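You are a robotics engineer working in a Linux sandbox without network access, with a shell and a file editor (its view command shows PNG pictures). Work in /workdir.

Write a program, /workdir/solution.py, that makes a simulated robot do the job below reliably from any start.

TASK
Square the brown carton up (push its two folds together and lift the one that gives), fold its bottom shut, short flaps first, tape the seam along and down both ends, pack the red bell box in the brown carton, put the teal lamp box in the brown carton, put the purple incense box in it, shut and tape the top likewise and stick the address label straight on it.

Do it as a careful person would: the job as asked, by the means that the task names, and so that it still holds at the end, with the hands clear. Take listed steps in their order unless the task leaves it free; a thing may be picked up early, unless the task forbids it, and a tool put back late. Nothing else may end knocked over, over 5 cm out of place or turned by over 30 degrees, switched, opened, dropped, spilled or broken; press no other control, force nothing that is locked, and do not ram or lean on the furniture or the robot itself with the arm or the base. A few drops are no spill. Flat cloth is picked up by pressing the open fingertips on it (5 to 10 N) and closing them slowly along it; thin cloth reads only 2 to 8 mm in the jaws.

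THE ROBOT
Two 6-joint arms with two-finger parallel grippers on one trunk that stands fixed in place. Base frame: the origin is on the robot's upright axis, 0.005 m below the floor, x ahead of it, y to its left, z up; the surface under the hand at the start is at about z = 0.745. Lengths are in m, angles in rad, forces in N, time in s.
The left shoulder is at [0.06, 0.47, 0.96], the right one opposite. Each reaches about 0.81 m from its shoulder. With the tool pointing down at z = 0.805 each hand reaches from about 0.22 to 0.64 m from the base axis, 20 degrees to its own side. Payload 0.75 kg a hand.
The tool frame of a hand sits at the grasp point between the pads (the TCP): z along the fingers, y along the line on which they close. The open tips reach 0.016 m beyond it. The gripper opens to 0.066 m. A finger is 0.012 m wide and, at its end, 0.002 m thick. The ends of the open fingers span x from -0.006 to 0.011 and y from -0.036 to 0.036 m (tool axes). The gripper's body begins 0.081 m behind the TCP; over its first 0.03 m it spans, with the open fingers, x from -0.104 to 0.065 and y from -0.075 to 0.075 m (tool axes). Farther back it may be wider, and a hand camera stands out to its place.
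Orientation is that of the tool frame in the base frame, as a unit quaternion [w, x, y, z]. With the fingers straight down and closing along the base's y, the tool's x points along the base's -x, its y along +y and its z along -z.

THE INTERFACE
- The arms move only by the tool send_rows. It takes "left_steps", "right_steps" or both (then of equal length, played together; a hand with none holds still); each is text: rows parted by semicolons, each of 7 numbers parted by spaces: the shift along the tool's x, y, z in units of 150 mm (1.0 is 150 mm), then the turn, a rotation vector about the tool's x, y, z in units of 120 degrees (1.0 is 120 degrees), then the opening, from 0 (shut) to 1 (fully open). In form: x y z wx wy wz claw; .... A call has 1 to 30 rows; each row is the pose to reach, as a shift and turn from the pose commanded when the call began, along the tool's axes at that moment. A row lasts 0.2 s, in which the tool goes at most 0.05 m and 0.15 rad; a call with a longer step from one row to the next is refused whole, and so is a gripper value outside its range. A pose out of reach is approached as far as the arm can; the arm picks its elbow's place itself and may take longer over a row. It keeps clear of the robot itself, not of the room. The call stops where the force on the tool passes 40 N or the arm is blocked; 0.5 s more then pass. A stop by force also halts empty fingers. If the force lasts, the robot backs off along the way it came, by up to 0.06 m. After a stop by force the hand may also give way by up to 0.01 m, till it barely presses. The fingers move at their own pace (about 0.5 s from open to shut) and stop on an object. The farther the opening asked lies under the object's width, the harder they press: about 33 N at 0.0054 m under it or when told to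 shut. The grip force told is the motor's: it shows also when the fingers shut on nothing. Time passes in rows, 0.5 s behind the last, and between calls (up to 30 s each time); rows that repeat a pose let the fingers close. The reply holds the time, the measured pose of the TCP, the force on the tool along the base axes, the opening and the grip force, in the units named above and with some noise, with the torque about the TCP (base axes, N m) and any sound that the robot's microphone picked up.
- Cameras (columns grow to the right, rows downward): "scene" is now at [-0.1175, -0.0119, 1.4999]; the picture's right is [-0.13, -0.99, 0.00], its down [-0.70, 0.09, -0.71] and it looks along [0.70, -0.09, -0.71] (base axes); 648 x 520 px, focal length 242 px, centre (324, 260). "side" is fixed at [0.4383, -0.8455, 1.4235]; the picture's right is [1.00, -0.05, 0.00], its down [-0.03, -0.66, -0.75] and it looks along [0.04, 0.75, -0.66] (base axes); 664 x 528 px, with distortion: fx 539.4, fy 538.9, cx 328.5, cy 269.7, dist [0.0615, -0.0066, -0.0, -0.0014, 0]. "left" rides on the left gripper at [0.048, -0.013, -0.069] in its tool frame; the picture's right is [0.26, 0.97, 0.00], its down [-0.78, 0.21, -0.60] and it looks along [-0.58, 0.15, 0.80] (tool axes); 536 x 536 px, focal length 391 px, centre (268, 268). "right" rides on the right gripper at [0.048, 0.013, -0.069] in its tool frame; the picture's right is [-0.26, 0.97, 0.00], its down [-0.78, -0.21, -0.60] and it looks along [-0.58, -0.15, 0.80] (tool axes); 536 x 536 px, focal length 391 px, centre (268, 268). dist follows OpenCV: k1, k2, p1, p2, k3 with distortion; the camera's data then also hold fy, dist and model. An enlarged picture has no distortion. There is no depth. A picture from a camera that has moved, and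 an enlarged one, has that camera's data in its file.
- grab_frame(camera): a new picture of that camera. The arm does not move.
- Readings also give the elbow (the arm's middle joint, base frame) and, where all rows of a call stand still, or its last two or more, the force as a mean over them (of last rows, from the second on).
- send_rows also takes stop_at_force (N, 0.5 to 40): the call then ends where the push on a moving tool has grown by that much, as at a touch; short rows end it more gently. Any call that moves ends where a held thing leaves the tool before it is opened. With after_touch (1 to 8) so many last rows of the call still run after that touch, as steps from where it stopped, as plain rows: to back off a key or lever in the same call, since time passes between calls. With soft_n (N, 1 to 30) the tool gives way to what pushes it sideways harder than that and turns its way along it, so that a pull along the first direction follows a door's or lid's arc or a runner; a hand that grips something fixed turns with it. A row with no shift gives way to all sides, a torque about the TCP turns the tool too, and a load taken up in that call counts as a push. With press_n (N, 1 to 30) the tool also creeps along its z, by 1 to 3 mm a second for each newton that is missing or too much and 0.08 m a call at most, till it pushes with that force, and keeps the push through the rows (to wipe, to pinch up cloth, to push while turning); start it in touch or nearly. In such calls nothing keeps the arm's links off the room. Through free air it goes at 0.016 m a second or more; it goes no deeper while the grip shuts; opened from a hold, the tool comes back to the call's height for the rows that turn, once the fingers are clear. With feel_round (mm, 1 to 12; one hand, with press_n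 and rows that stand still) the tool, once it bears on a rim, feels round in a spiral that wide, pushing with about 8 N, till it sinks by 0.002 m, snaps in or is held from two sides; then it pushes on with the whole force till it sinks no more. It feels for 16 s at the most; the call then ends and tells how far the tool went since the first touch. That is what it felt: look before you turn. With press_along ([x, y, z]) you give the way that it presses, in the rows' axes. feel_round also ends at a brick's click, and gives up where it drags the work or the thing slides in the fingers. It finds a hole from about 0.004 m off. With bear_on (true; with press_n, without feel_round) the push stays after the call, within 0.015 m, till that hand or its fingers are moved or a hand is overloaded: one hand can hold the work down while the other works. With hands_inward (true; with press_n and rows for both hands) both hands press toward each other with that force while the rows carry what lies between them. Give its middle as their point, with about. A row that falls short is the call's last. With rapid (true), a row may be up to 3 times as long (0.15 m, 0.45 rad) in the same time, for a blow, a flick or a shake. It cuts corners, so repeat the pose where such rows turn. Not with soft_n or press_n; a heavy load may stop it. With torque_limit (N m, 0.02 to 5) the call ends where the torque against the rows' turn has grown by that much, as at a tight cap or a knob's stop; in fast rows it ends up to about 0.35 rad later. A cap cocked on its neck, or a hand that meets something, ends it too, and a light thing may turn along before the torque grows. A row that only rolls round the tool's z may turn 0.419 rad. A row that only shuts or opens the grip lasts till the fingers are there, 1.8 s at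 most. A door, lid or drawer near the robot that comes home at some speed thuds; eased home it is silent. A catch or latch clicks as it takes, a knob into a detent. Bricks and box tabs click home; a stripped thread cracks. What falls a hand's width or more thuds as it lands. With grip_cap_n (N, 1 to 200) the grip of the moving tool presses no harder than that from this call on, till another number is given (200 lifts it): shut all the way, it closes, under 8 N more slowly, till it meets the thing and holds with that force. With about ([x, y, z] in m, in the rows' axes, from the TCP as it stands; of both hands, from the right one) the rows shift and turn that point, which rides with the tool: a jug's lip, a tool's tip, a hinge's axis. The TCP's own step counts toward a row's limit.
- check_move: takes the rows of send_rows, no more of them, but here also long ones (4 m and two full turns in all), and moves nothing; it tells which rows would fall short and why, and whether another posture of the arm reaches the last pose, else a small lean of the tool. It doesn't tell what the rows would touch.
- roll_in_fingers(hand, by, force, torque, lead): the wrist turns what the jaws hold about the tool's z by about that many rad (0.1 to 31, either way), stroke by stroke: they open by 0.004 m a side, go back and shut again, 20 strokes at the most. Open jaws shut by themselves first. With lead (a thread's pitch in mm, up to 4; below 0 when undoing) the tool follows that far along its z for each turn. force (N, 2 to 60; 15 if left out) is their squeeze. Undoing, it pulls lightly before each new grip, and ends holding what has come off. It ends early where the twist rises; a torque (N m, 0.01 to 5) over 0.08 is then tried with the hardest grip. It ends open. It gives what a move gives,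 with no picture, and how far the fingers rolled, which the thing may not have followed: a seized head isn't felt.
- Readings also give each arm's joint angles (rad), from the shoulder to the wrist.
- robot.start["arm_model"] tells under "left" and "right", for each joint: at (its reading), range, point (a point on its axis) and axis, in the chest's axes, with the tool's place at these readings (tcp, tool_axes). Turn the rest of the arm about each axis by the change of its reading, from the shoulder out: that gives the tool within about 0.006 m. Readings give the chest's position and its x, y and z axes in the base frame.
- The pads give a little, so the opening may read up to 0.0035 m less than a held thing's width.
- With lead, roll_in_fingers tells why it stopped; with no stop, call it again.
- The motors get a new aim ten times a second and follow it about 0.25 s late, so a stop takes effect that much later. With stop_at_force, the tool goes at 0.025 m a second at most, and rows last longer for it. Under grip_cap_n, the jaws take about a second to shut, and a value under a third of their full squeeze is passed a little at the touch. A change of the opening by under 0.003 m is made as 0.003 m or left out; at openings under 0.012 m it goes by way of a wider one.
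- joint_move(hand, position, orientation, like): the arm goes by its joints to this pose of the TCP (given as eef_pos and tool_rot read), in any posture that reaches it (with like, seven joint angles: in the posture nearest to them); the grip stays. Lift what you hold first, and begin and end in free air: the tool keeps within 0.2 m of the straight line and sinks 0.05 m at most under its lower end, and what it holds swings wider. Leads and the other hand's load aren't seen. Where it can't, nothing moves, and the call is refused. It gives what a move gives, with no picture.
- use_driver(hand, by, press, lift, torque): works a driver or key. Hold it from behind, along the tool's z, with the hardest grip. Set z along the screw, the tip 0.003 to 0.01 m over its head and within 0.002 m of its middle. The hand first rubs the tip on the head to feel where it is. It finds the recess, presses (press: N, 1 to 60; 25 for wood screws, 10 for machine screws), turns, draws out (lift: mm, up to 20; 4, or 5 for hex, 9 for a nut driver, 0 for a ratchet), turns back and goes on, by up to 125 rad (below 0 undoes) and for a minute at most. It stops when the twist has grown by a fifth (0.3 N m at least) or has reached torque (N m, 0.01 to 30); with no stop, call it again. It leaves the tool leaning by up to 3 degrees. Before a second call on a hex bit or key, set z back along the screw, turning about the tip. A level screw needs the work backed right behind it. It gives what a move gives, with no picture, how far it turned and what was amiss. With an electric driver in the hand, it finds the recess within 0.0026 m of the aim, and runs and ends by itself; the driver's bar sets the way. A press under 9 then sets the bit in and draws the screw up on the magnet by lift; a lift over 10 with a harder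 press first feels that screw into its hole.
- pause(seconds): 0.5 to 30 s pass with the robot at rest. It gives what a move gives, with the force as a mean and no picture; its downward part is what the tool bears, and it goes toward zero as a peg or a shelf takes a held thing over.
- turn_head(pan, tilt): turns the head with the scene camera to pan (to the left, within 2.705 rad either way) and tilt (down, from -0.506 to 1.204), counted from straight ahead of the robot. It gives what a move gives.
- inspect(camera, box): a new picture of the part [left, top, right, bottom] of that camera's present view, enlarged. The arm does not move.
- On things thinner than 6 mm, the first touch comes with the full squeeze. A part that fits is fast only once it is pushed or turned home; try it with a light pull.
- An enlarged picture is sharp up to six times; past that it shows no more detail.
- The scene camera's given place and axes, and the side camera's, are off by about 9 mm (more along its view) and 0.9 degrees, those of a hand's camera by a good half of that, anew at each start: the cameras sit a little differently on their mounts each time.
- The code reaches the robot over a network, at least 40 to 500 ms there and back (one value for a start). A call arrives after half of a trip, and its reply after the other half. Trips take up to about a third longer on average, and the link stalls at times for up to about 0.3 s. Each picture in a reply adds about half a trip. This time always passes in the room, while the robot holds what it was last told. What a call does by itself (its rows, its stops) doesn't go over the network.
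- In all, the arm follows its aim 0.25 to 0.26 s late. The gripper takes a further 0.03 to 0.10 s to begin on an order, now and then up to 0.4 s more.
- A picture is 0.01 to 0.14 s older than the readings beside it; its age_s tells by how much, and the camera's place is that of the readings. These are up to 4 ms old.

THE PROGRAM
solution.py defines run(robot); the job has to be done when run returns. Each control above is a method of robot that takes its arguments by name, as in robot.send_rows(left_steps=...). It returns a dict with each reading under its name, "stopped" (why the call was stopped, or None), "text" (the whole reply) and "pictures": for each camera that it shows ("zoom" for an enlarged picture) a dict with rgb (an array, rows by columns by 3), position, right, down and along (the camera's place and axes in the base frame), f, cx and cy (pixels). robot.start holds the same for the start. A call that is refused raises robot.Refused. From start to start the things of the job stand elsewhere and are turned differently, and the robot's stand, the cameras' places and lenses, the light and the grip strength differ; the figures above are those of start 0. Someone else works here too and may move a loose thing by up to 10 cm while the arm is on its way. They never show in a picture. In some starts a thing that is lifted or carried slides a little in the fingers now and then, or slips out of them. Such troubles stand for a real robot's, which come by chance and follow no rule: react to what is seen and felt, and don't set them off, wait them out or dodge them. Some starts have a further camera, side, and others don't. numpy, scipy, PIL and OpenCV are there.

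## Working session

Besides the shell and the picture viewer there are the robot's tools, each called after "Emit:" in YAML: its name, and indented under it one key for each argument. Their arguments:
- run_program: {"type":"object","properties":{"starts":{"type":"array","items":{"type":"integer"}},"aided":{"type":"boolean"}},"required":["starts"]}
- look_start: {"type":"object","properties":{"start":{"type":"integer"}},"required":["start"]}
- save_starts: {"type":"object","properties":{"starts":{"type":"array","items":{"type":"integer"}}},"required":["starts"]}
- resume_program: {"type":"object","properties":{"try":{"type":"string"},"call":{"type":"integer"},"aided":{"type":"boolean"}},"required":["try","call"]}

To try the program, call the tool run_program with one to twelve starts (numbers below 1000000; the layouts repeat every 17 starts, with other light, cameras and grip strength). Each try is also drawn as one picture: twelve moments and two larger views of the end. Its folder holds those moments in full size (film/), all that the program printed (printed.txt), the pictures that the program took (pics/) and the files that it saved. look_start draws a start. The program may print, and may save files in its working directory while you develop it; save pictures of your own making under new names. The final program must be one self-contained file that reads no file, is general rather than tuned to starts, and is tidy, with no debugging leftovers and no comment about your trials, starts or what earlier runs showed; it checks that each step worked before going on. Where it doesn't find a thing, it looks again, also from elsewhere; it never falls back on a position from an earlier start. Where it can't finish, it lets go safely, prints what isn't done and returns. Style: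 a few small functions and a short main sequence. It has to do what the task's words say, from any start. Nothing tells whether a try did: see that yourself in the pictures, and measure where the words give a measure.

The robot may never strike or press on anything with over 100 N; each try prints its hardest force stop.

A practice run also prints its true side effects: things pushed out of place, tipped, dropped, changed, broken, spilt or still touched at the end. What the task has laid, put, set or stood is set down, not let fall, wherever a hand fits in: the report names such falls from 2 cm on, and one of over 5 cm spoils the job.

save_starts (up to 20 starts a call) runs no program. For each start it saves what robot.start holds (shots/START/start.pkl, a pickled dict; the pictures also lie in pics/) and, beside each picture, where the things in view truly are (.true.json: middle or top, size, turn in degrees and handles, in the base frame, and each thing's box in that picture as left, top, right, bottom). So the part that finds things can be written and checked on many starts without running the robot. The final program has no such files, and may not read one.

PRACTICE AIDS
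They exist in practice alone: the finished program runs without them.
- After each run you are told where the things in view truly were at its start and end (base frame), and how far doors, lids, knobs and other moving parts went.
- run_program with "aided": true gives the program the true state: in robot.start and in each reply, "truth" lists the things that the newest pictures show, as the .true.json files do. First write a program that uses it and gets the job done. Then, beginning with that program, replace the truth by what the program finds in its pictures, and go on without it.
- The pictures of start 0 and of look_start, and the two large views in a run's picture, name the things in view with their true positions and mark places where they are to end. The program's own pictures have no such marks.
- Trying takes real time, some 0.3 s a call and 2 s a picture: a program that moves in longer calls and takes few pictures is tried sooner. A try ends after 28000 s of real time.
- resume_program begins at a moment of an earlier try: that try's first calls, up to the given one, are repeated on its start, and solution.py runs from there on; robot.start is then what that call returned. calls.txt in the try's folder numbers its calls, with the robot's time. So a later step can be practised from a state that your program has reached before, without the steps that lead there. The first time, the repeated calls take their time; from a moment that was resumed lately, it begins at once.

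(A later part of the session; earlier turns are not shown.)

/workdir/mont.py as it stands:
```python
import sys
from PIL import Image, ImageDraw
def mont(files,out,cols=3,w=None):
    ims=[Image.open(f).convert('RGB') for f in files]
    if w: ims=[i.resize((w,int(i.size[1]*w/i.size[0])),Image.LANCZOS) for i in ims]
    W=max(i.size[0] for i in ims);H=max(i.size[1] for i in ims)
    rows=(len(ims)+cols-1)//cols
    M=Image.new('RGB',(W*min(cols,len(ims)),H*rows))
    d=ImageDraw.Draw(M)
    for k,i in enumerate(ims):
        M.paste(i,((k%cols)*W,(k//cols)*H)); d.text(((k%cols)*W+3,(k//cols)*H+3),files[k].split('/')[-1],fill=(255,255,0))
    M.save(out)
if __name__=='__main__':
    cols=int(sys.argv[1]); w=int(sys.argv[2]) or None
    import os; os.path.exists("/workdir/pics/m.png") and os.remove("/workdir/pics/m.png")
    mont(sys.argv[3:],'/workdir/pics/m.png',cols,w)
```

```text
truly, at the start (base frame, m): brown carton middle [0.471, -0.164, 0.749], turned -88.0 degrees; red bell box middle [0.524, 0.153, 0.797], turned -88.0 degrees; brown carton inside top [0.426, -0.166, 0.836], turned -88.0 degrees; teal lamp box middle [0.528, 0.053, 0.789], turned -88.0 degrees; purple incense box middle [0.611, 0.106, 0.777], turned -88.0 degrees; address label middle [0.386, 0.098, 0.834], turned -88.0 degrees; label feeder middle [0.412, 0.099, 0.797], turned -88.0 degrees; brown carton front bottom flap middle [0.377, -0.168, 0.749], turned to 0.0 degrees (shut 90.0, open 0.0); brown carton left bottom flap middle [0.38, -0.132, 0.756], turned to 0.0 degrees (shut 90.0, open 0.0); brown carton back bottom flap middle [0.384, -0.337, 0.759], turned to 0.0 degrees (shut 90.0, open 0.0); brown carton left wall middle [0.47, -0.129, 0.756], turned to 2.0 degrees (shut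 90.0, open 0.0); order board middle [0.481, 0.102, 0.753], turned -88.0 degrees; brown carton back wall middle [0.477, -0.334, 0.759], turned to 178.0 degrees (shut 90.0, open 0.0); brown carton right bottom flap middle [0.389, -0.372, 0.752], turned to -0.0 degrees (shut 90.0, open 0.0); brown carton right wall middle [0.479, -0.369, 0.752], turned to 2.0 degrees (shut 90.0, open 0.0); brown carton left top flap middle [0.559, -0.126, 0.756], turned to 0.0 degrees (shut 90.0, open 0.0)
truly, at the end (base frame, m): brown carton middle [0.485, -0.168, 0.799], turned -73.0 degrees; red bell box middle [0.443, -0.125, 0.792], turned -75.0 degrees; brown carton inside top [0.401, -0.193, 0.755], turned -73.0 degrees; teal lamp box middle [0.46, -0.186, 0.781], turned -163.0 degrees; purple incense box middle [0.361, -0.175, 0.772], turned -73.0 degrees; address label middle [0.358, -0.198, 0.852], turned -162.0 degrees; brown carton right top flap middle [0.423, -0.272, 0.846], turned to 90.6 degrees (shut 90.0, open 0.0); brown carton right wall middle [0.437, -0.313, 0.799], turned to 87.9 degrees (shut 90.0, open 0.0); brown carton back top flap middle [0.361, -0.211, 0.85], turned to 90.2 degrees (shut 90.0, open 0.0); brown carton front top flap middle [0.443, -0.181, 0.85], turned to 90.2 degrees (shut 90.0, open 0.0); brown carton left top flap middle [0.381, -0.12, 0.846], turned to 89.9 degrees (shut 90.0, open 0.0); brown carton back wall middle [0.32, -0.224, 0.799], turned to 92.1 degrees (shut 90.0, open 0.0); red tape gun middle [0.489, -0.592, 0.788], turned 3.0 degrees; brown carton right bottom flap middle [0.423, -0.272, 0.753], turned to 89.7 degrees (shut 90.0, open 0.0)
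truly, parts that move: brown carton front bottom flap turns from 90 (shut) to 0 (open) degrees: 0 at the start, -1.6 to 90.3 on the way, 90 at the end; brown carton left bottom flap turns from 90 (shut) to 0 (open) degrees: 0 at the start, 0 to 109 on the way, 89.7 at the end; brown carton back bottom flap turns from 90 (shut) to 0 (open) degrees: 0 at the start, -2.4 to 90.3 on the way, 90 at the end; brown carton left wall turns from 90 (shut) to 0 (open) degrees: 2 at the start, 2 to 135 on the way, 87.9 at the end; brown carton back wall turns from 90 (shut) to 0 (open) degrees: 178 at the start, 45 to 178 on the way, 92.1 at the end; brown carton right bottom flap turns from 90 (shut) to 0 (open) degrees: -0 at the start, -0 to 151.3 on the way, 89.7 at the end; brown carton right wall turns from 90 (shut) to 0 (open) degrees: 2 at the start, 2 to 135 on the way, 87.9 at the end; brown carton left top flap turns from 90 (shut) to 0 (open) degrees: 0 at the start, -1.5 to 100.5 on the way, 89.9 at the end
The carton is packed, taped and labelled.

start 118: the program ran to its end; ended at 1769 s after 544 calls; force stops 0; side effects: none; picture: runs/123_start118/film.png
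truly, at the start (base frame, m): brown carton middle [0.333, -0.19, 0.741], turned -94.0 degrees; red bell box middle [0.463, 0.121, 0.789], turned -95.0 degrees; brown carton inside top [0.289, -0.187, 0.828], turned -94.0 degrees; teal lamp box middle [0.456, 0.021, 0.782], turned -95.0 degrees; purple incense box middle [0.544, 0.065, 0.77], turned -95.0 degrees; address label middle [0.32, 0.082, 0.827], turned -95.0 degrees; label feeder middle [0.346, 0.08, 0.789], turned -95.0 degrees; brown carton back top flap middle [0.415, -0.367, 0.751], turned to 0.0 degrees (shut 90.0, open 0.0); brown carton right top flap middle [0.408, -0.401, 0.744], turned to -0.0 degrees (shut 90.0, open 0.0); brown carton back wall middle [0.321, -0.36, 0.751], turned to 178.0 degrees (shut 90.0, open 0.0); brown carton right wall middle [0.318, -0.395, 0.744], turned to 2.0 degrees (shut 90.0, open 0.0); order board middle [0.415, 0.075, 0.746], turned -95.0 degrees; brown carton front top flap middle [0.427, -0.197, 0.741], turned to 0.0 degrees (shut 90.0, open 0.0); brown carton left top flap middle [0.426, -0.162, 0.748], turned to 0.0 degrees (shut 90.0, open 0.0); brown carton back bottom flap middle [0.227, -0.353, 0.751], turned to 0.0 degrees (shut 90.0, open 0.0); brown carton left wall middle [0.336, -0.155, 0.748], turned to 2.0 degrees (shut 90.0, open 0.0)
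truly, at the end (base frame, m): brown carton middle [0.425, -0.148, 0.792], turned -62.0 degrees; red bell box middle [0.374, -0.113, 0.784], turned -63.0 degrees; brown carton inside top [0.349, -0.189, 0.747], turned -62.0 degrees; teal lamp box middle [0.403, -0.166, 0.773], turned -152.0 degrees; purple incense box middle [0.305, -0.18, 0.764], turned -62.0 degrees; address label middle [0.305, -0.203, 0.845], turned -151.0 degrees; brown carton right top flap middle [0.386, -0.261, 0.839], turned to 90.2 degrees (shut 90.0, open 0.0); brown carton right wall middle [0.408, -0.298, 0.792], turned to 88.2 degrees (shut 90.0, open 0.0); brown carton back top flap middle [0.313, -0.214, 0.842], turned to 90.2 degrees (shut 90.0, open 0.0); brown carton front top flap middle [0.387, -0.168, 0.843], turned to 90.2 degrees (shut 90.0, open 0.0); brown carton right bottom flap middle [0.386, -0.261, 0.745], turned to 89.7 degrees (shut 90.0, open 0.0); brown carton back wall middle [0.275, -0.235, 0.792], turned to 91.8 degrees (shut 90.0, open 0.0); brown carton left top flap middle [0.313, -0.121, 0.839], turned to 89.9 degrees (shut 90.0, open 0.0)
truly, parts that move: brown carton back top flap turns from 90 (shut) to 0 (open) degrees: 0 at the start, -1.7 to 90.3 on the way, 90.2 at the end; brown carton right top flap turns from 90 (shut) to 0 (open) degrees: -0 at the start, -0 to 149.5 on the way, 90.2 at the end; brown carton back wall turns from 90 (shut) to 0 (open) degrees: 178 at the start, 45 to 178 on the way, 91.8 at the end; brown carton right wall turns from 90 (shut) to 0 (open) degrees: 2 at the start, 2 to 135 on the way, 88.2 at the end; brown carton front top flap turns from 90 (shut) to 0 (open) degrees: 0 at the start, -0.8 to 90.3 on the way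, 90.2 at the end; brown carton left top flap turns from 90 (shut) to 0 (open) degrees: 0 at the start, -0.7 to 100.5 on the way, 89.9 at the end; brown carton back bottom flap turns from 90 (shut) to 0 (open) degrees: 0 at the start, -3 to 90.3 on the way, 90 at the end; brown carton left wall turns from 90 (shut) to 0 (open) degrees: 2 at the start, 2 to 135 on the way, 88.2 at the end
The carton is packed, taped and labelled.

start 119: the program ran to its end; ended at 1690 s after 525 calls; force stops 0; side effects: none; picture: runs/123_start119/film.png
truly, at the start (base frame, m): brown carton middle [0.411, -0.132, 0.738], turned -82.0 degrees; red bell box middle [0.431, 0.189, 0.786], turned -82.0 degrees; brown carton inside top [0.367, -0.138, 0.825], turned -82.0 degrees; teal lamp box middle [0.445, 0.09, 0.778], turned -82.0 degrees; purple incense box middle [0.522, 0.151, 0.766], turned -82.0 degrees; address label middle [0.3, 0.12, 0.824], turned -82.0 degrees; brown carton left wall middle [0.406, -0.097, 0.745], turned to 2.0 degrees (shut 90.0, open 0.0); brown carton left bottom flap middle [0.317, -0.11, 0.745], turned to 0.0 degrees (shut 90.0, open 0.0); label feeder middle [0.325, 0.124, 0.786], turned -82.0 degrees; brown carton front bottom flap middle [0.318, -0.145, 0.738], turned to 0.0 degrees (shut 90.0, open 0.0); brown carton back wall middle [0.435, -0.3, 0.748], turned to 178.0 degrees (shut 90.0, open 0.0); brown carton left top flap middle [0.495, -0.085, 0.745], turned to 0.0 degrees (shut 90.0, open 0.0); brown carton front top flap middle [0.504, -0.119, 0.738], turned to 0.0 degrees (shut 90.0, open 0.0); brown carton back bottom flap middle [0.342, -0.313, 0.748], turned to 0.0 degrees (shut 90.0, open 0.0);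 brown carton right wall middle [0.44, -0.335, 0.741], turned to 2.0 degrees (shut 90.0, open 0.0); brown carton back top flap middle [0.528, -0.287, 0.748], turned to 0.0 degrees (shut 90.0, open 0.0)
truly, at the end (base frame, m): brown carton middle [0.449, -0.126, 0.789], turned -67.0 degrees; red bell box middle [0.406, -0.091, 0.781], turned -67.0 degrees; brown carton inside top [0.369, -0.159, 0.744], turned -67.0 degrees; teal lamp box middle [0.425, -0.146, 0.77], turned -66.0 degrees; purple incense box middle [0.327, -0.146, 0.761], turned -67.0 degrees; address label middle [0.33, -0.169, 0.841], turned -156.0 degrees; brown carton right top flap middle [0.4, -0.235, 0.834], turned to 92.0 degrees (shut 90.0, open 0.0); brown carton right wall middle [0.417, -0.275, 0.789], turned to 87.9 degrees (shut 90.0, open 0.0); brown carton back top flap middle [0.331, -0.182, 0.839], turned to 90.2 degrees (shut 90.0, open 0.0); brown carton front top flap middle [0.41, -0.142, 0.839], turned to 90.2 degrees (shut 90.0, open 0.0); red tape gun middle [0.459, -0.556, 0.777], turned 8.0 degrees; tape gun board middle [0.49, -0.55, 0.742], turned -82.0 degrees; brown carton right bottom flap middle [0.4, -0.235, 0.742], turned to 89.7 degrees (shut 90.0, open 0.0)
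truly, parts that move: brown carton left wall turns from 90 (shut) to 0 (open) degrees: 2 at the start, 2 to 135 on the way, 87.9 at the end; brown carton left bottom flap turns from 90 (shut) to 0 (open) degrees: 0 at the start, 0 to 107.8 on the way, 89.7 at the end; brown carton front bottom flap turns from 90 (shut) to 0 (open) degrees: 0 at the start, -0.5 to 90.3 on the way, 90 at the end; brown carton back wall turns from 90 (shut) to 0 (open) degrees: 178 at the start, 45 to 178 on the way, 92.1 at the end; brown carton left top flap turns from 90 (shut) to 0 (open) degrees: 0 at the start, 0 to 100.5 on the way, 90 at the end; brown carton front top flap turns from 90 (shut) to 0 (open) degrees: 0 at the start, -0.8 to 90.3 on the way, 90.2 at the end; brown carton back bottom flap turns from 90 (shut) to 0 (open) degrees: 0 at the start, -1.3 to 90.3 on the way, 90 at the end; brown carton right wall turns from 90 (shut) to 0 (open) degrees: 2 at the start, 2 to 135 on the way, 87.9 at the end
The carton is packed, taped and labelled.

start 120: the program ran to its end; ended at 1833 s after 541 calls; force stops 0; side effects: none; picture: runs/123_start120/film.png
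truly, at the start (base frame, m): brown carton middle [0.408, -0.199, 0.75], turned -95.0 degrees; red bell box middle [0.514, 0.13, 0.798], turned -94.0 degrees; brown carton inside top [0.364, -0.195, 0.837], turned -95.0 degrees; teal lamp box middle [0.507, 0.031, 0.791], turned -94.0 degrees; purple incense box middle [0.596, 0.075, 0.779], turned -94.0 degrees; address label middle [0.371, 0.091, 0.836], turned -94.0 degrees; label feeder middle [0.397, 0.089, 0.798], turned -94.0 degrees; order board middle [0.466, 0.084, 0.755], turned -94.0 degrees; brown carton left bottom flap middle [0.322, -0.157, 0.757], turned to 0.0 degrees (shut 90.0, open 0.0); brown carton front bottom flap middle [0.315, -0.191, 0.75], turned to 0.0 degrees (shut 90.0, open 0.0); brown carton left wall middle [0.411, -0.164, 0.757], turned to 2.0 degrees (shut 90.0, open 0.0); brown carton back bottom flap middle [0.301, -0.361, 0.76], turned to 0.0 degrees (shut 90.0, open 0.0); brown carton back wall middle [0.395, -0.368, 0.76], turned to 178.0 degrees (shut 90.0, open 0.0); brown carton left top flap middle [0.501, -0.171, 0.757], turned to 0.0 degrees (shut 90.0, open 0.0); brown carton front top flap middle [0.502, -0.206, 0.75], turned to 0.0 degrees (shut 90.0, open 0.0); brown carton back top flap middle [0.488, -0.376, 0.76], turned to 0.0 degrees (shut 90.0, open 0.0)
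truly, at the end (base frame, m): brown carton middle [0.464, -0.17, 0.801], turned -70.0 degrees; red bell box middle [0.421, -0.132, 0.793], turned -70.0 degrees; brown carton inside top [0.383, -0.201, 0.756], turned -70.0 degrees; purple incense box middle [0.341, -0.186, 0.773], turned -71.0 degrees; address label middle [0.341, -0.21, 0.854], turned -159.0 degrees; brown carton right top flap middle [0.41, -0.277, 0.846], turned to 92.2 degrees (shut 90.0, open 0.0); brown carton right wall middle [0.426, -0.317, 0.801], turned to 88.2 degrees (shut 90.0, open 0.0); brown carton back top flap middle [0.344, -0.221, 0.852], turned to 90.2 degrees (shut 90.0, open 0.0); brown carton front top flap middle [0.424, -0.185, 0.852], turned to 90.2 degrees (shut 90.0, open 0.0); brown carton left top flap middle [0.358, -0.129, 0.848], turned to 89.9 degrees (shut 90.0, open 0.0); brown carton back wall middle [0.303, -0.236, 0.801], turned to 91.8 degrees (shut 90.0, open 0.0); red tape gun middle [0.403, -0.611, 0.79], turned 3.0 degrees; lantern plinth middle [0.843, -0.324, 1.434], turned -94.0 degrees
truly, parts that move: brown carton left bottom flap turns from 90 (shut) to 0 (open) degrees: 0 at the start, 0 to 105.5 on the way, 89.7 at the end; brown carton front bottom flap turns from 90 (shut) to 0 (open) degrees: 0 at the start, -1.7 to 90.3 on the way, 90 at the end; brown carton left wall turns from 90 (shut) to 0 (open) degrees: 2 at the start, 2 to 135 on the way, 88.2 at the end; brown carton back bottom flap turns from 90 (shut) to 0 (open) degrees: 0 at the start, -2.6 to 90.3 on the way, 90 at the end; brown carton back wall turns from 90 (shut) to 0 (open) degrees: 178 at the start, 45 to 178 on the way, 91.8 at the end; brown carton left top flap turns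 from 90 (shut) to 0 (open) degrees: 0 at the start, 0 to 100.5 on the way, 89.9 at the end; brown carton front top flap turns from 90 (shut) to 0 (open) degrees: 0 at the start, -1 to 90.3 on the way, 90.2 at the end; brown carton back top flap turns from 90 (shut) to 0 (open) degrees: 0 at the start, -0.6 to 90.3 on the way, 90.2 at the end
The carton is packed, taped and labelled.

start 121: the program ran to its end; ended at 1298 s after 378 calls; force stops 0; side effects: none; picture: runs/123_start121/film.png
truly, at the start (base frame, m): brown carton middle [0.491, -0.129, 0.749], turned -85.0 degrees; red bell box middle [0.504, 0.203, 0.797], turned -81.0 degrees; brown carton inside top [0.447, -0.132, 0.836], turned -85.0 degrees; teal lamp box middle [0.521, 0.104, 0.79], turned -81.0 degrees; purple incense box middle [0.596, 0.167, 0.778], turned -81.0 degrees; address label middle [0.374, 0.131, 0.835], turned -81.0 degrees; label feeder middle [0.4, 0.135, 0.797], turned -81.0 degrees; brown carton left bottom flap middle [0.398, -0.101, 0.756], turned to 0.0 degrees (shut 90.0, open 0.0); order board middle [0.468, 0.146, 0.754], turned -81.0 degrees; brown carton front bottom flap middle [0.397, -0.136, 0.749], turned to 0.0 degrees (shut 90.0, open 0.0); brown carton back bottom flap middle [0.411, -0.306, 0.759], turned to 0.0 degrees (shut 90.0, open 0.0); brown carton left wall middle [0.488, -0.094, 0.756], turned to 2.0 degrees (shut 90.0, open 0.0); brown carton right bottom flap middle [0.418, -0.34, 0.752], turned to -0.0 degrees (shut 90.0, open 0.0); brown carton back wall middle [0.505, -0.298, 0.759], turned to 178.0 degrees (shut 90.0, open 0.0); brown carton right wall middle [0.507, -0.333, 0.752], turned to 2.0 degrees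 (shut 90.0, open 0.0); brown carton left top flap middle [0.578, -0.087, 0.756], turned to 0.0 degrees (shut 90.0, open 0.0)
truly, at the end (base frame, m): brown carton middle [0.563, -0.275, 0.8], turned -68.0 degrees; red bell box middle [0.516, -0.238, 0.792], turned -69.0 degrees; brown carton inside top [0.482, -0.307, 0.755], turned -68.0 degrees; teal lamp box middle [0.442, -0.034, 0.778], turned -134.0 degrees; purple incense box middle [0.596, 0.167, 0.778], turned -81.0 degrees; address label middle [0.374, 0.131, 0.835], turned -81.0 degrees; brown carton back top flap middle [0.403, -0.343, 0.894], turned to 0.1 degrees (shut 90.0, open 0.0); brown carton right top flap middle [0.528, -0.422, 0.89], turned to -0.0 degrees (shut 90.0, open 0.0); brown carton front top flap middle [0.563, -0.275, 0.894], turned to -0.4 degrees (shut 90.0, open 0.0); brown carton left top flap middle [0.438, -0.197, 0.89], turned to 1.2 degrees (shut 90.0, open 0.0); brown carton right wall middle [0.527, -0.422, 0.8], turned to 88.5 degrees (shut 90.0, open 0.0); brown carton back wall middle [0.403, -0.343, 0.8], turned to 91.5 degrees (shut 90.0, open 0.0); brown carton right bottom flap middle [0.511, -0.383, 0.753], turned to 89.9 degrees (shut 90.0, open 0.0); brown carton left wall middle [0.438, -0.196, 0.8], turned to 88.5 degrees (shut 90.0, open 0.0); red tape gun middle [0.549, -0.543, 0.789], turned 9.0 degrees; brown carton back bottom flap middle [0.443, -0.327, 0.75], turned to 90.2 degrees (shut 90.0, open 0.0)
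truly, parts that move: brown carton left bottom flap turns from 90 (shut) to 0 (open) degrees: 0 at the start, 0 to 106.6 on the way, 89.9 at the end; brown carton front bottom flap turns from 90 (shut) to 0 (open) degrees: 0 at the start, -0.6 to 90.3 on the way, 90.1 at the end; brown carton back bottom flap turns from 90 (shut) to 0 (open) degrees: 0 at the start, -0.3 to 90.3 on the way, 90.2 at the end; brown carton left wall turns from 90 (shut) to 0 (open) degrees: 2 at the start, 2 to 135 on the way, 88.5 at the end; brown carton right bottom flap turns from 90 (shut) to 0 (open) degrees: -0 at the start, -0 to 150 on the way, 89.9 at the end; brown carton back wall turns from 90 (shut) to 0 (open) degrees: 178 at the start, 45 to 178 on the way, 91.5 at the end; brown carton right wall turns from 90 (shut) to 0 (open) degrees: 2 at the start, 2 to 135 on the way, 88.5 at the end; brown carton left top flap turns from 90 (shut) to 0 (open) degrees: 0 at the start, 0 to 2.8 on the way, 1.2 at the end
Stopped: there is no place where the arms can work. Not done: pack the three boxes, shut and tape its top, stick the label on.

start 122: the program ran to its end; ended at 1842 s after 529 calls; force stops 0; side effects: none; picture: runs/123_start122/film.png
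truly, at the start (base frame, m): brown carton middle [0.44, -0.085, 0.743], turned -83.0 degrees; red bell box middle [0.528, 0.228, 0.791], turned -94.0 degrees; brown carton inside top [0.395, -0.09, 0.83], turned -83.0 degrees; teal lamp box middle [0.521, 0.128, 0.783], turned -94.0 degrees; purple incense box middle [0.609, 0.172, 0.771], turned -94.0 degrees; address label middle [0.384, 0.188, 0.828], turned -94.0 degrees; brown carton back bottom flap middle [0.368, -0.265, 0.753], turned to 0.0 degrees (shut 90.0, open 0.0); brown carton front bottom flap middle [0.346, -0.096, 0.743], turned to 0.0 degrees (shut 90.0, open 0.0); brown carton back wall middle [0.461, -0.253, 0.753], turned to 178.0 degrees (shut 90.0, open 0.0); brown carton left bottom flap middle [0.346, -0.061, 0.75], turned to 0.0 degrees (shut 90.0, open 0.0); brown carton left wall middle [0.435, -0.05, 0.75], turned to 2.0 degrees (shut 90.0, open 0.0); brown carton back top flap middle [0.554, -0.241, 0.753], turned to 0.0 degrees (shut 90.0, open 0.0); brown carton front top flap middle [0.533, -0.073, 0.743], turned to 0.0 degrees (shut 90.0, open 0.0); brown carton left top flap middle [0.524, -0.038, 0.75], turned to 0.0 degrees (shut 90.0, open 0.0); red tape gun middle [0.432, -0.503, 0.782], turned 4.0 degrees; label feeder middle [0.41, 0.186, 0.791], turned -94.0 degrees
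truly, at the end (base frame, m): brown carton middle [0.498, -0.094, 0.794], turned -65.0 degrees; red bell box middle [0.452, -0.059, 0.786], turned -66.0 degrees; brown carton inside top [0.42, -0.131, 0.749], turned -65.0 degrees; teal lamp box middle [0.473, -0.118, 0.775], turned -153.0 degrees; purple incense box middle [0.376, -0.119, 0.766], turned -65.0 degrees; address label middle [0.377, -0.14, 0.846], turned -154.0 degrees; brown carton right top flap middle [0.453, -0.205, 0.84], turned to 90.2 degrees (shut 90.0, open 0.0); brown carton right wall middle [0.472, -0.244, 0.794], turned to 87.8 degrees (shut 90.0, open 0.0); red tape gun middle [0.442, -0.503, 0.782], turned 4.0 degrees; brown carton back top flap middle [0.383, -0.155, 0.844], turned to 90.2 degrees (shut 90.0, open 0.0); brown carton front top flap middle [0.459, -0.112, 0.844], turned to 90.2 degrees (shut 90.0, open 0.0); label feeder middle [0.411, 0.186, 0.791], turned -94.0 degrees; tape gun board middle [0.468, -0.501, 0.747], turned -86.0 degrees; brown carton back wall middle [0.344, -0.173, 0.794], turned to 92.2 degrees (shut 90.0, open 0.0)
truly, parts that move: brown carton back bottom flap turns from 90 (shut) to 0 (open) degrees: 0 at the start, -1.1 to 90.3 on the way, 90 at the end; brown carton front bottom flap turns from 90 (shut) to 0 (open) degrees: 0 at the start, -1.8 to 90.3 on the way, 90 at the end; brown carton back wall turns from 90 (shut) to 0 (open) degrees: 178 at the start, 45 to 178 on the way, 92.2 at the end; brown carton left bottom flap turns from 90 (shut) to 0 (open) degrees: 0 at the start, 0 to 106.4 on the way, 89.7 at the end; brown carton left wall turns from 90 (shut) to 0 (open) degrees: 2 at the start, 2 to 135 on the way, 87.8 at the end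; brown carton back top flap turns from 90 (shut) to 0 (open) degrees: 0 at the start, -0.1 to 90.3 on the way, 90.2 at the end; brown carton front top flap turns from 90 (shut) to 0 (open) degrees: 0 at the start, -1.4 to 90.3 on the way, 90.2 at the end; brown carton left top flap turns from 90 (shut) to 0 (open) degrees: 0 at the start, 0 to 100.5 on the way, 89.9 at the end
The carton is packed, taped and labelled.

start 123: the program ran to its end; ended at 1774 s after 519 calls; force stops 0; side effects: none; picture: runs/123_start123/film.png
truly, at the start (base frame, m): brown carton middle [0.423, -0.133, 0.748], turned -80.0 degrees; red bell box middle [0.485, 0.208, 0.796], turned -87.0 degrees; brown carton inside top [0.379, -0.14, 0.835], turned -80.0 degrees; teal lamp box middle [0.49, 0.108, 0.788], turned -87.0 degrees; purple incense box middle [0.572, 0.163, 0.776], turned -87.0 degrees; address label middle [0.348, 0.15, 0.834], turned -87.0 degrees; label feeder middle [0.374, 0.152, 0.796], turned -87.0 degrees; order board middle [0.443, 0.156, 0.752], turned -87.0 degrees; brown carton left bottom flap middle [0.329, -0.114, 0.755], turned to 0.0 degrees (shut 90.0, open 0.0); brown carton front bottom flap middle [0.331, -0.149, 0.748], turned to 0.0 degrees (shut 90.0, open 0.0); brown carton left wall middle [0.417, -0.098, 0.755], turned to 2.0 degrees (shut 90.0, open 0.0); brown carton back bottom flap middle [0.36, -0.316, 0.758], turned to 0.0 degrees (shut 90.0, open 0.0); brown carton back wall middle [0.452, -0.3, 0.758], turned to 178.0 degrees (shut 90.0, open 0.0); brown carton right bottom flap middle [0.37, -0.35, 0.751], turned to -0.0 degrees (shut 90.0, open 0.0); brown carton left top flap middle [0.506, -0.083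, 0.755], turned to 0.0 degrees (shut 90.0, open 0.0); brown carton front top flap middle [0.516, -0.117, 0.748], turned to 0.0 degrees (shut 90.0, open 0.0)
truly, at the end (base frame, m): brown carton middle [0.478, -0.105, 0.799], turned -69.0 degrees; red bell box middle [0.432, -0.065, 0.791], turned -67.0 degrees; brown carton inside top [0.397, -0.136, 0.754], turned -69.0 degrees; teal lamp box middle [0.453, -0.126, 0.78], turned -157.0 degrees; purple incense box middle [0.355, -0.123, 0.771], turned -69.0 degrees; address label middle [0.354, -0.146, 0.851], turned -157.0 degrees; brown carton right top flap middle [0.425, -0.213, 0.846], turned to 89.9 degrees (shut 90.0, open 0.0); brown carton right wall middle [0.442, -0.253, 0.799], turned to 87.8 degrees (shut 90.0, open 0.0); brown carton back top flap middle [0.358, -0.158, 0.849], turned to 90.2 degrees (shut 90.0, open 0.0); brown carton front top flap middle [0.437, -0.12, 0.849], turned to 90.2 degrees (shut 90.0, open 0.0); red tape gun middle [0.534, -0.591, 0.787], turned 25.0 degrees; label feeder middle [0.374, 0.151, 0.796], turned -87.0 degrees; brown carton right bottom flap middle [0.425, -0.213, 0.752], turned to 89.7 degrees (shut 90.0, open 0.0); brown carton back wall middle [0.318, -0.173, 0.799], turned to 92.2 degrees (shut 90.0, open 0.0)
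truly, parts that move: brown carton left bottom flap turns from 90 (shut) to 0 (open) degrees: 0 at the start, 0 to 108.6 on the way, 89.7 at the end; brown carton front bottom flap turns from 90 (shut) to 0 (open) degrees: 0 at the start, -0.3 to 90.3 on the way, 90 at the end; brown carton left wall turns from 90 (shut) to 0 (open) degrees: 2 at the start, 2 to 135 on the way, 87.8 at the end; brown carton back bottom flap turns from 90 (shut) to 0 (open) degrees: 0 at the start, -2.1 to 90.3 on the way, 90 at the end; brown carton back wall turns from 90 (shut) to 0 (open) degrees: 178 at the start, 45 to 178 on the way, 92.2 at the end; brown carton right bottom flap turns from 90 (shut) to 0 (open) degrees: -0 at the start, -0 to 150 on the way, 89.7 at the end; brown carton left top flap turns from 90 (shut) to 0 (open) degrees: 0 at the start, 0 to 100.5 on the way, 89.9 at the end; brown carton front top flap turns from 90 (shut) to 0 (open) degrees: 0 at the start, -2.3 to 90.3 on the way, 90.2 at the end
The carton is packed, taped and labelled.

start 124: the program ran to its end; ended at 1786 s after 528 calls; force stops 0; side effects: none; picture: runs/123_start124/film.png
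truly, at the start (base frame, m): brown carton middle [0.407, -0.077, 0.752], turned -79.0 degrees; red bell box middle [0.443, 0.223, 0.799], turned -86.0 degrees; brown carton inside top [0.363, -0.086, 0.838], turned -79.0 degrees; teal lamp box middle [0.449, 0.123, 0.792], turned -86.0 degrees; purple incense box middle [0.531, 0.178, 0.78], turned -86.0 degrees; address label middle [0.306, 0.164, 0.837], turned -86.0 degrees; brown carton front bottom flap middle [0.315, -0.095, 0.752], turned to 0.0 degrees (shut 90.0, open 0.0); brown carton left bottom flap middle [0.312, -0.059, 0.759], turned to 0.0 degrees (shut 90.0, open 0.0); brown carton left wall middle [0.4, -0.043, 0.759], turned to 2.0 degrees (shut 90.0, open 0.0); brown carton back bottom flap middle [0.346, -0.262, 0.761], turned to 0.0 degrees (shut 90.0, open 0.0); brown carton back wall middle [0.438, -0.244, 0.761], turned to 178.0 degrees (shut 90.0, open 0.0); brown carton left top flap middle [0.489, -0.026, 0.759], turned to 0.0 degrees (shut 90.0, open 0.0); brown carton front top flap middle [0.499, -0.06, 0.752], turned to 0.0 degrees (shut 90.0, open 0.0); brown carton back top flap middle [0.531, -0.227, 0.761], turned to 0.0 degrees (shut 90.0, open 0.0); label feeder middle [0.332, 0.166, 0.799], turned -86.0 degrees; order board middle [0.401, 0.17, 0.756], turned -86.0 degrees
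truly, at the end (base frame, m): brown carton middle [0.419, -0.123, 0.802], turned -74.0 degrees; red bell box middle [0.379, -0.082, 0.794], turned -73.0 degrees; brown carton inside top [0.336, -0.148, 0.758], turned -74.0 degrees; teal lamp box middle [0.395, -0.141, 0.783], turned -164.0 degrees; purple incense box middle [0.298, -0.131, 0.775], turned -74.0 degrees; address label middle [0.29, -0.151, 0.855], turned -162.0 degrees; brown carton right top flap middle [0.358, -0.226, 0.847], turned to 92.5 degrees (shut 90.0, open 0.0); brown carton right wall middle [0.371, -0.267, 0.802], turned to 88.6 degrees (shut 90.0, open 0.0); red tape gun middle [0.533, -0.524, 0.791], turned 18.0 degrees; brown carton front top flap middle [0.378, -0.136, 0.853], turned to 90.2 degrees (shut 90.0, open 0.0); brown carton back top flap middle [0.295, -0.164, 0.853], turned to 90.2 degrees (shut 90.0, open 0.0); tape gun board middle [0.56, -0.513, 0.756], turned -72.0 degrees; label feeder middle [0.333, 0.166, 0.799], turned -86.0 degrees
truly, parts that move: brown carton front bottom flap turns from 90 (shut) to 0 (open) degrees: 0 at the start, -0.7 to 90.3 on the way, 90 at the end; brown carton left bottom flap turns from 90 (shut) to 0 (open) degrees: 0 at the start, 0 to 107.6 on the way, 89.7 at the end; brown carton left wall turns from 90 (shut) to 0 (open) degrees: 2 at the start, 2 to 135 on the way, 88.6 at the end; brown carton back bottom flap turns from 90 (shut) to 0 (open) degrees: 0 at the start, -1.9 to 90.3 on the way, 90 at the end; brown carton back wall turns from 90 (shut) to 0 (open) degrees: 178 at the start, 45 to 178 on the way, 91.4 at the end; brown carton left top flap turns from 90 (shut) to 0 (open) degrees: 0 at the start, 0 to 100.5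 on the way, 89.9 at the end; brown carton front top flap turns from 90 (shut) to 0 (open) degrees: 0 at the start, -0.9 to 90.3 on the way, 90.2 at the end; brown carton back top flap turns from 90 (shut) to 0 (open) degrees: 0 at the start, -0.7 to 90.3 on the way, 90.2 at the end
The carton is packed, taped and labelled.

start 125: the program ran to its end; ended at 1865 s after 544 calls; force stops 0; side effects: none; picture: runs/123_start125/film.png
truly, at the start (base frame, m): red bell box middle [0.556, 0.175, 0.788], turned -97.0 degrees; brown carton inside top [0.392, -0.101, 0.827], turned -94.0 degrees; teal lamp box middle [0.545, 0.075, 0.78], turned -97.0 degrees; purple incense box middle [0.635, 0.115, 0.768], turned -97.0 degrees; address label middle [0.411, 0.141, 0.826], turned -97.0 degrees; brown carton front bottom flap middle [0.343, -0.098, 0.74], turned to 0.0 degrees (shut 90.0, open 0.0); brown carton left bottom flap middle [0.349, -0.063, 0.747], turned to 0.0 degrees (shut 90.0, open 0.0); brown carton back bottom flap middle [0.331, -0.267, 0.75], turned to 0.0 degrees (shut 90.0, open 0.0); brown carton left wall middle [0.439, -0.069, 0.747], turned to 2.0 degrees (shut 90.0, open 0.0); brown carton back wall middle [0.425, -0.274, 0.75], turned to 178.0 degrees (shut 90.0, open 0.0); brown carton right bottom flap middle [0.332, -0.303, 0.743], turned to -0.0 degrees (shut 90.0, open 0.0); brown carton right wall middle [0.422, -0.309, 0.743], turned to 2.0 degrees (shut 90.0, open 0.0); brown carton left top flap middle [0.528, -0.076, 0.747], turned to 0.0 degrees (shut 90.0, open 0.0); brown carton front top flap middle [0.53, -0.111, 0.74], turned to 0.0 degrees (shut 90.0, open 0.0); brown carton back top flap middle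 [0.518, -0.28, 0.75], turned to 0.0 degrees (shut 90.0, open 0.0); brown carton right top flap middle [0.512, -0.315, 0.743], turned to -0.0 degrees (shut 90.0, open 0.0)
truly, at the end (base frame, m): brown carton middle [0.51, -0.122, 0.791], turned -69.0 degrees; red bell box middle [0.465, -0.083, 0.783], turned -68.0 degrees; brown carton inside top [0.429, -0.153, 0.746], turned -69.0 degrees; teal lamp box middle [0.487, -0.142, 0.772], turned -159.0 degrees; purple incense box middle [0.388, -0.14, 0.763], turned -69.0 degrees; address label middle [0.387, -0.164, 0.843], turned -158.0 degrees; brown carton right top flap middle [0.456, -0.23, 0.837], turned to 91.1 degrees (shut 90.0, open 0.0); brown carton right wall middle [0.473, -0.27, 0.791], turned to 87.8 degrees (shut 90.0, open 0.0); brown carton back top flap middle [0.39, -0.175, 0.841], turned to 90.2 degrees (shut 90.0, open 0.0); brown carton front top flap middle [0.469, -0.138, 0.841], turned to 90.2 degrees (shut 90.0, open 0.0); red tape gun middle [0.506, -0.522, 0.779], turned 4.0 degrees; brown carton back wall middle [0.35, -0.19, 0.791], turned to 92.2 degrees (shut 90.0, open 0.0); tape gun board middle [0.537, -0.525, 0.744], turned -92.0 degrees; brown carton right bottom flap middle [0.456, -0.23, 0.744], turned to 89.7 degrees (shut 90.0, open 0.0); brown carton left top flap middle [0.403, -0.082, 0.838], turned to 90.0 degrees (shut 90.0, open 0.0); label feeder middle [0.437, 0.138, 0.788], turned -97.0 degrees
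truly, parts that move: brown carton front bottom flap turns from 90 (shut) to 0 (open) degrees: 0 at the start, -0.6 to 90.3 on the way, 90 at the end; brown carton left bottom flap turns from 90 (shut) to 0 (open) degrees: 0 at the start, 0 to 104.9 on the way, 89.7 at the end; brown carton back bottom flap turns from 90 (shut) to 0 (open) degrees: 0 at the start, -0.5 to 90.3 on the way, 90 at the end; brown carton left wall turns from 90 (shut) to 0 (open) degrees: 2 at the start, 2 to 135 on the way, 87.8 at the end; brown carton back wall turns from 90 (shut) to 0 (open) degrees: 178 at the start, 45 to 178 on the way, 92.2 at the end; brown carton right bottom flap turns from 90 (shut) to 0 (open) degrees: -0 at the start, -0 to 149 on the way, 89.7 at the end; brown carton right wall turns from 90 (shut) to 0 (open) degrees: 2 at the start, 2 to 135 on the way, 87.8 at the end; brown carton left top flap turns from 90 (shut) to 0 (open) degrees: 0 at the start, 0 to 100.5 on the way, 90 at the end
The carton is packed, taped and labelled.
```

```bash
cd /workdir; python3 mont.py 4 400 $(for s in 114 115 116 117 118 119 120 121 122 123 124 125; do ls runs/123_start$s/pics/*.png | tail -1; done); cp pics/m.png pics/ends123.png; python3 mont.py 4 400 $(ls runs/123_start121/pics/*.png | tail -8); sed -n '/^# ------.* packing/,/^# ------.* label/p' dev/stages.py; sed -n 335,378p runs/123_start121/calls.txt | tr '\n' ';'
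```

```text
# ---------------------------------------------------------------- packing

ASIDE = 0.13


def draw_near(body, place, height):
    """The left hand presses on one end of a long item that is out of its grasp, and draws that end near. Gives the likely place."""
    def draw(body, stance):
        first, last = (tips(item.at(-0.05, 0.013, height + 0.004), rot(Z, stance[0]) @ aimed(place.u, stance[1] + more), 0, 0.004, push)
                       for item, more, push in [(place, 0, -5 * Z), (drawn, 14, -5 * Z - 2 * drawn.v)])
        body.visit(body.left, [first.moved(0.04 * Z), first, last, last.moved(0.05 * Z, STEADY)])

    drawn = place.shifted(0.06, 0, 0, 33).shifted(-0.06, 0)
    body.best(draw, [(yaw, pitch) for pitch in (60, 54, 48, 42, 35) for yaw in (45, 55, 68)])
    return drawn


def pick(body, arm, item, found, grasps, further):
    """Take an item by the best of some grasps (rise, quarter turn, pitch) and go on through further waypoints."""
    def plan(found, grasp):
        (place, height), (rise, quarter, pitch) = found, grasp
        length, width, _ = 2 * item_shape(item, *found)[0][2]
        bite = 0.85 * height - 0.011 + rise
        held = place.shifted(0, 0, bite, quarter * (length == width))
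        way = tips(held.p, aimed(arm.side * held.u, pitch), min(1, (width + 0.014) / JAWS), SLOW)
        return [way.moved(0.05 * Z), way, *further(way._replace(grip=0), bite, pitch, height)]

    def hover(*found):
        grasp = body.choose(lambda double, grasp: double.visit(getattr(double, arm.name), plan(found, grasp)), grasps, 0.009)
        body.enter(arm, plan(found, grasp))
        return grasp

    found, grasp = approach(partial(find_item, body, item), found, hover)
    ways = plan(found, grasp)
    body.go(arm, *ways[:2])
    body.open(arm, 0, 12)
    for carrying in ([], [way for way in ways if not way.grip]):
        body.go(arm, *carrying)
        if body.robot and arm.width < 0.03:
            grasps.remove(grasp)
            raise Failed(f"the {item.name} is not in the hand")
    body.go(arm, *[way for way in ways[2:] if way.grip])


def pass_on(body, item, guess, grasps):
    """The left hand brings an item from the board to where the right hand reaches it."""
    def further(grasp, bite, pitch, _):
        down = tips(relay.at(0, 0, bite), aimed(relay.u, pitch), 0, SLOW)
        return [grasp.moved(0.09 * Z, STEADY), down.moved(0.1 * Z, STEADY), down, down._replace(grip=1).moved(0.06 * Z, STEADY)]

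    def bring(body):
        pick(body, body.left, item, found, grasps, further)

    relay, found = relay_place(body), find_item(body, item, guess)
    for _ in range(2 if item.size[0] > JAWS else 0):
        if body.left.reach(found[0].p, aimed(found[0].u, 55)) > FARTHEST - 0.02 and body.rehearse(bring) < 0.0045:
            found = find_item(body, item, draw_near(body, *found))
    bring(body)
    body.park(body.left)


def put_in(body, item):
    """The right hand sets an item down in the carton, leaning so that the item comes to stand near a long wall."""
    top = body.top

    def further(grasp, bite, pitch, height):
        R = rot(top.u, item.lean) @ aimed(-top.u, pitch)
        down = tips(top.at(item.slot, 0.104 * R[:, 2] @ top.v + 0.004 * np.sign(item.lean), bite + 0.017 - 2 * HALF), R, 0, SLOW)
        free = down._replace(grip=min(1, (2 * item_shape(item, top, height)[0][2][1] + 0.009) / JAWS))
        return [grasp.moved(0.21 * Z, STEADY), down.moved(0.2 * Z, STEADY), down.moved(0.04 * Z, STEADY), down,
                free.moved(0.05 * Z, SLOW), free.moved(0.17 * Z, STEADY)]

    pick(body, body.right, item, find_item(body, item, relay_place(body)), [(0, 0, pitch) for pitch in (66, 70, 62)], further)
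    body.park(body.right)


def relay_place(body):
    return body.top.shifted(-0.235, 0, body.board.p[2] - body.top.p[2])


def pack(body):
    for item in ITEMS:
        middle, axes, half = body.blocks.pop(item)
        rises, quarters = ((0, 0.007), (0, 90)) if item.size[0] < JAWS else ((0,), (0,))
        grasps = list(itertools.product(rises, quarters, (60, 68, 64, 55, 50, 42, 35)))
        body.insist(body.left, pass_on, item, Place(middle - half[2] * Z, axes), grasps)
        body.insist(body.right, put_in, item)
        find_standing(body, body.top, OPEN)
    push_along(body)
    find_standing(body, body.spot, OPEN)


# ---------------------------------------------------------------- label
335 1197.9 s joint_move;336 1198.2 s inspect;337 1201.8 s send_rows;338 1203.6 s send_rows;339 1210.4 s send_rows;340 1216.4 s send_rows;341 1217.5 s send_rows;342 1219.8 s send_rows;343 1226.5 s send_rows;344 1228.4 s send_rows;345 1229.4 s joint_move;346 1229.7 s inspect;347 1231.9 s send_rows;348 1237.9 s send_rows;349 1238.9 s joint_move;350 1239.1 s inspect;351 1242.9 s send_rows;352 1244.7 s send_rows;353 1248.7 s send_rows;354 1249.7 s joint_move;355 1250.7 s joint_move;356 1252.0 s send_rows;357 1254.2 s send_rows;358 1258.7 s send_rows;359 1259.6 s joint_move;360 1259.9 s inspect;361 1261.9 s send_rows;362 1268.6 s send_rows;363 1269.6 s joint_move;364 1269.9 s inspect;365 1273.0 s send_rows;366 1278.6 s send_rows;367 1279.6 s joint_move;368 1279.9 s inspect;369 1283.1 s send_rows;370 1285.1 s send_rows;371 1286.1 s joint_move;372 1286.3 s inspect;373 1289.5 s send_rows;374 1291.5 s send_rows;375 1292.5 s joint_move;376 1294.7 s send_rows;377 1296.7 s send_rows;378 1297.7 s joint_move;
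```

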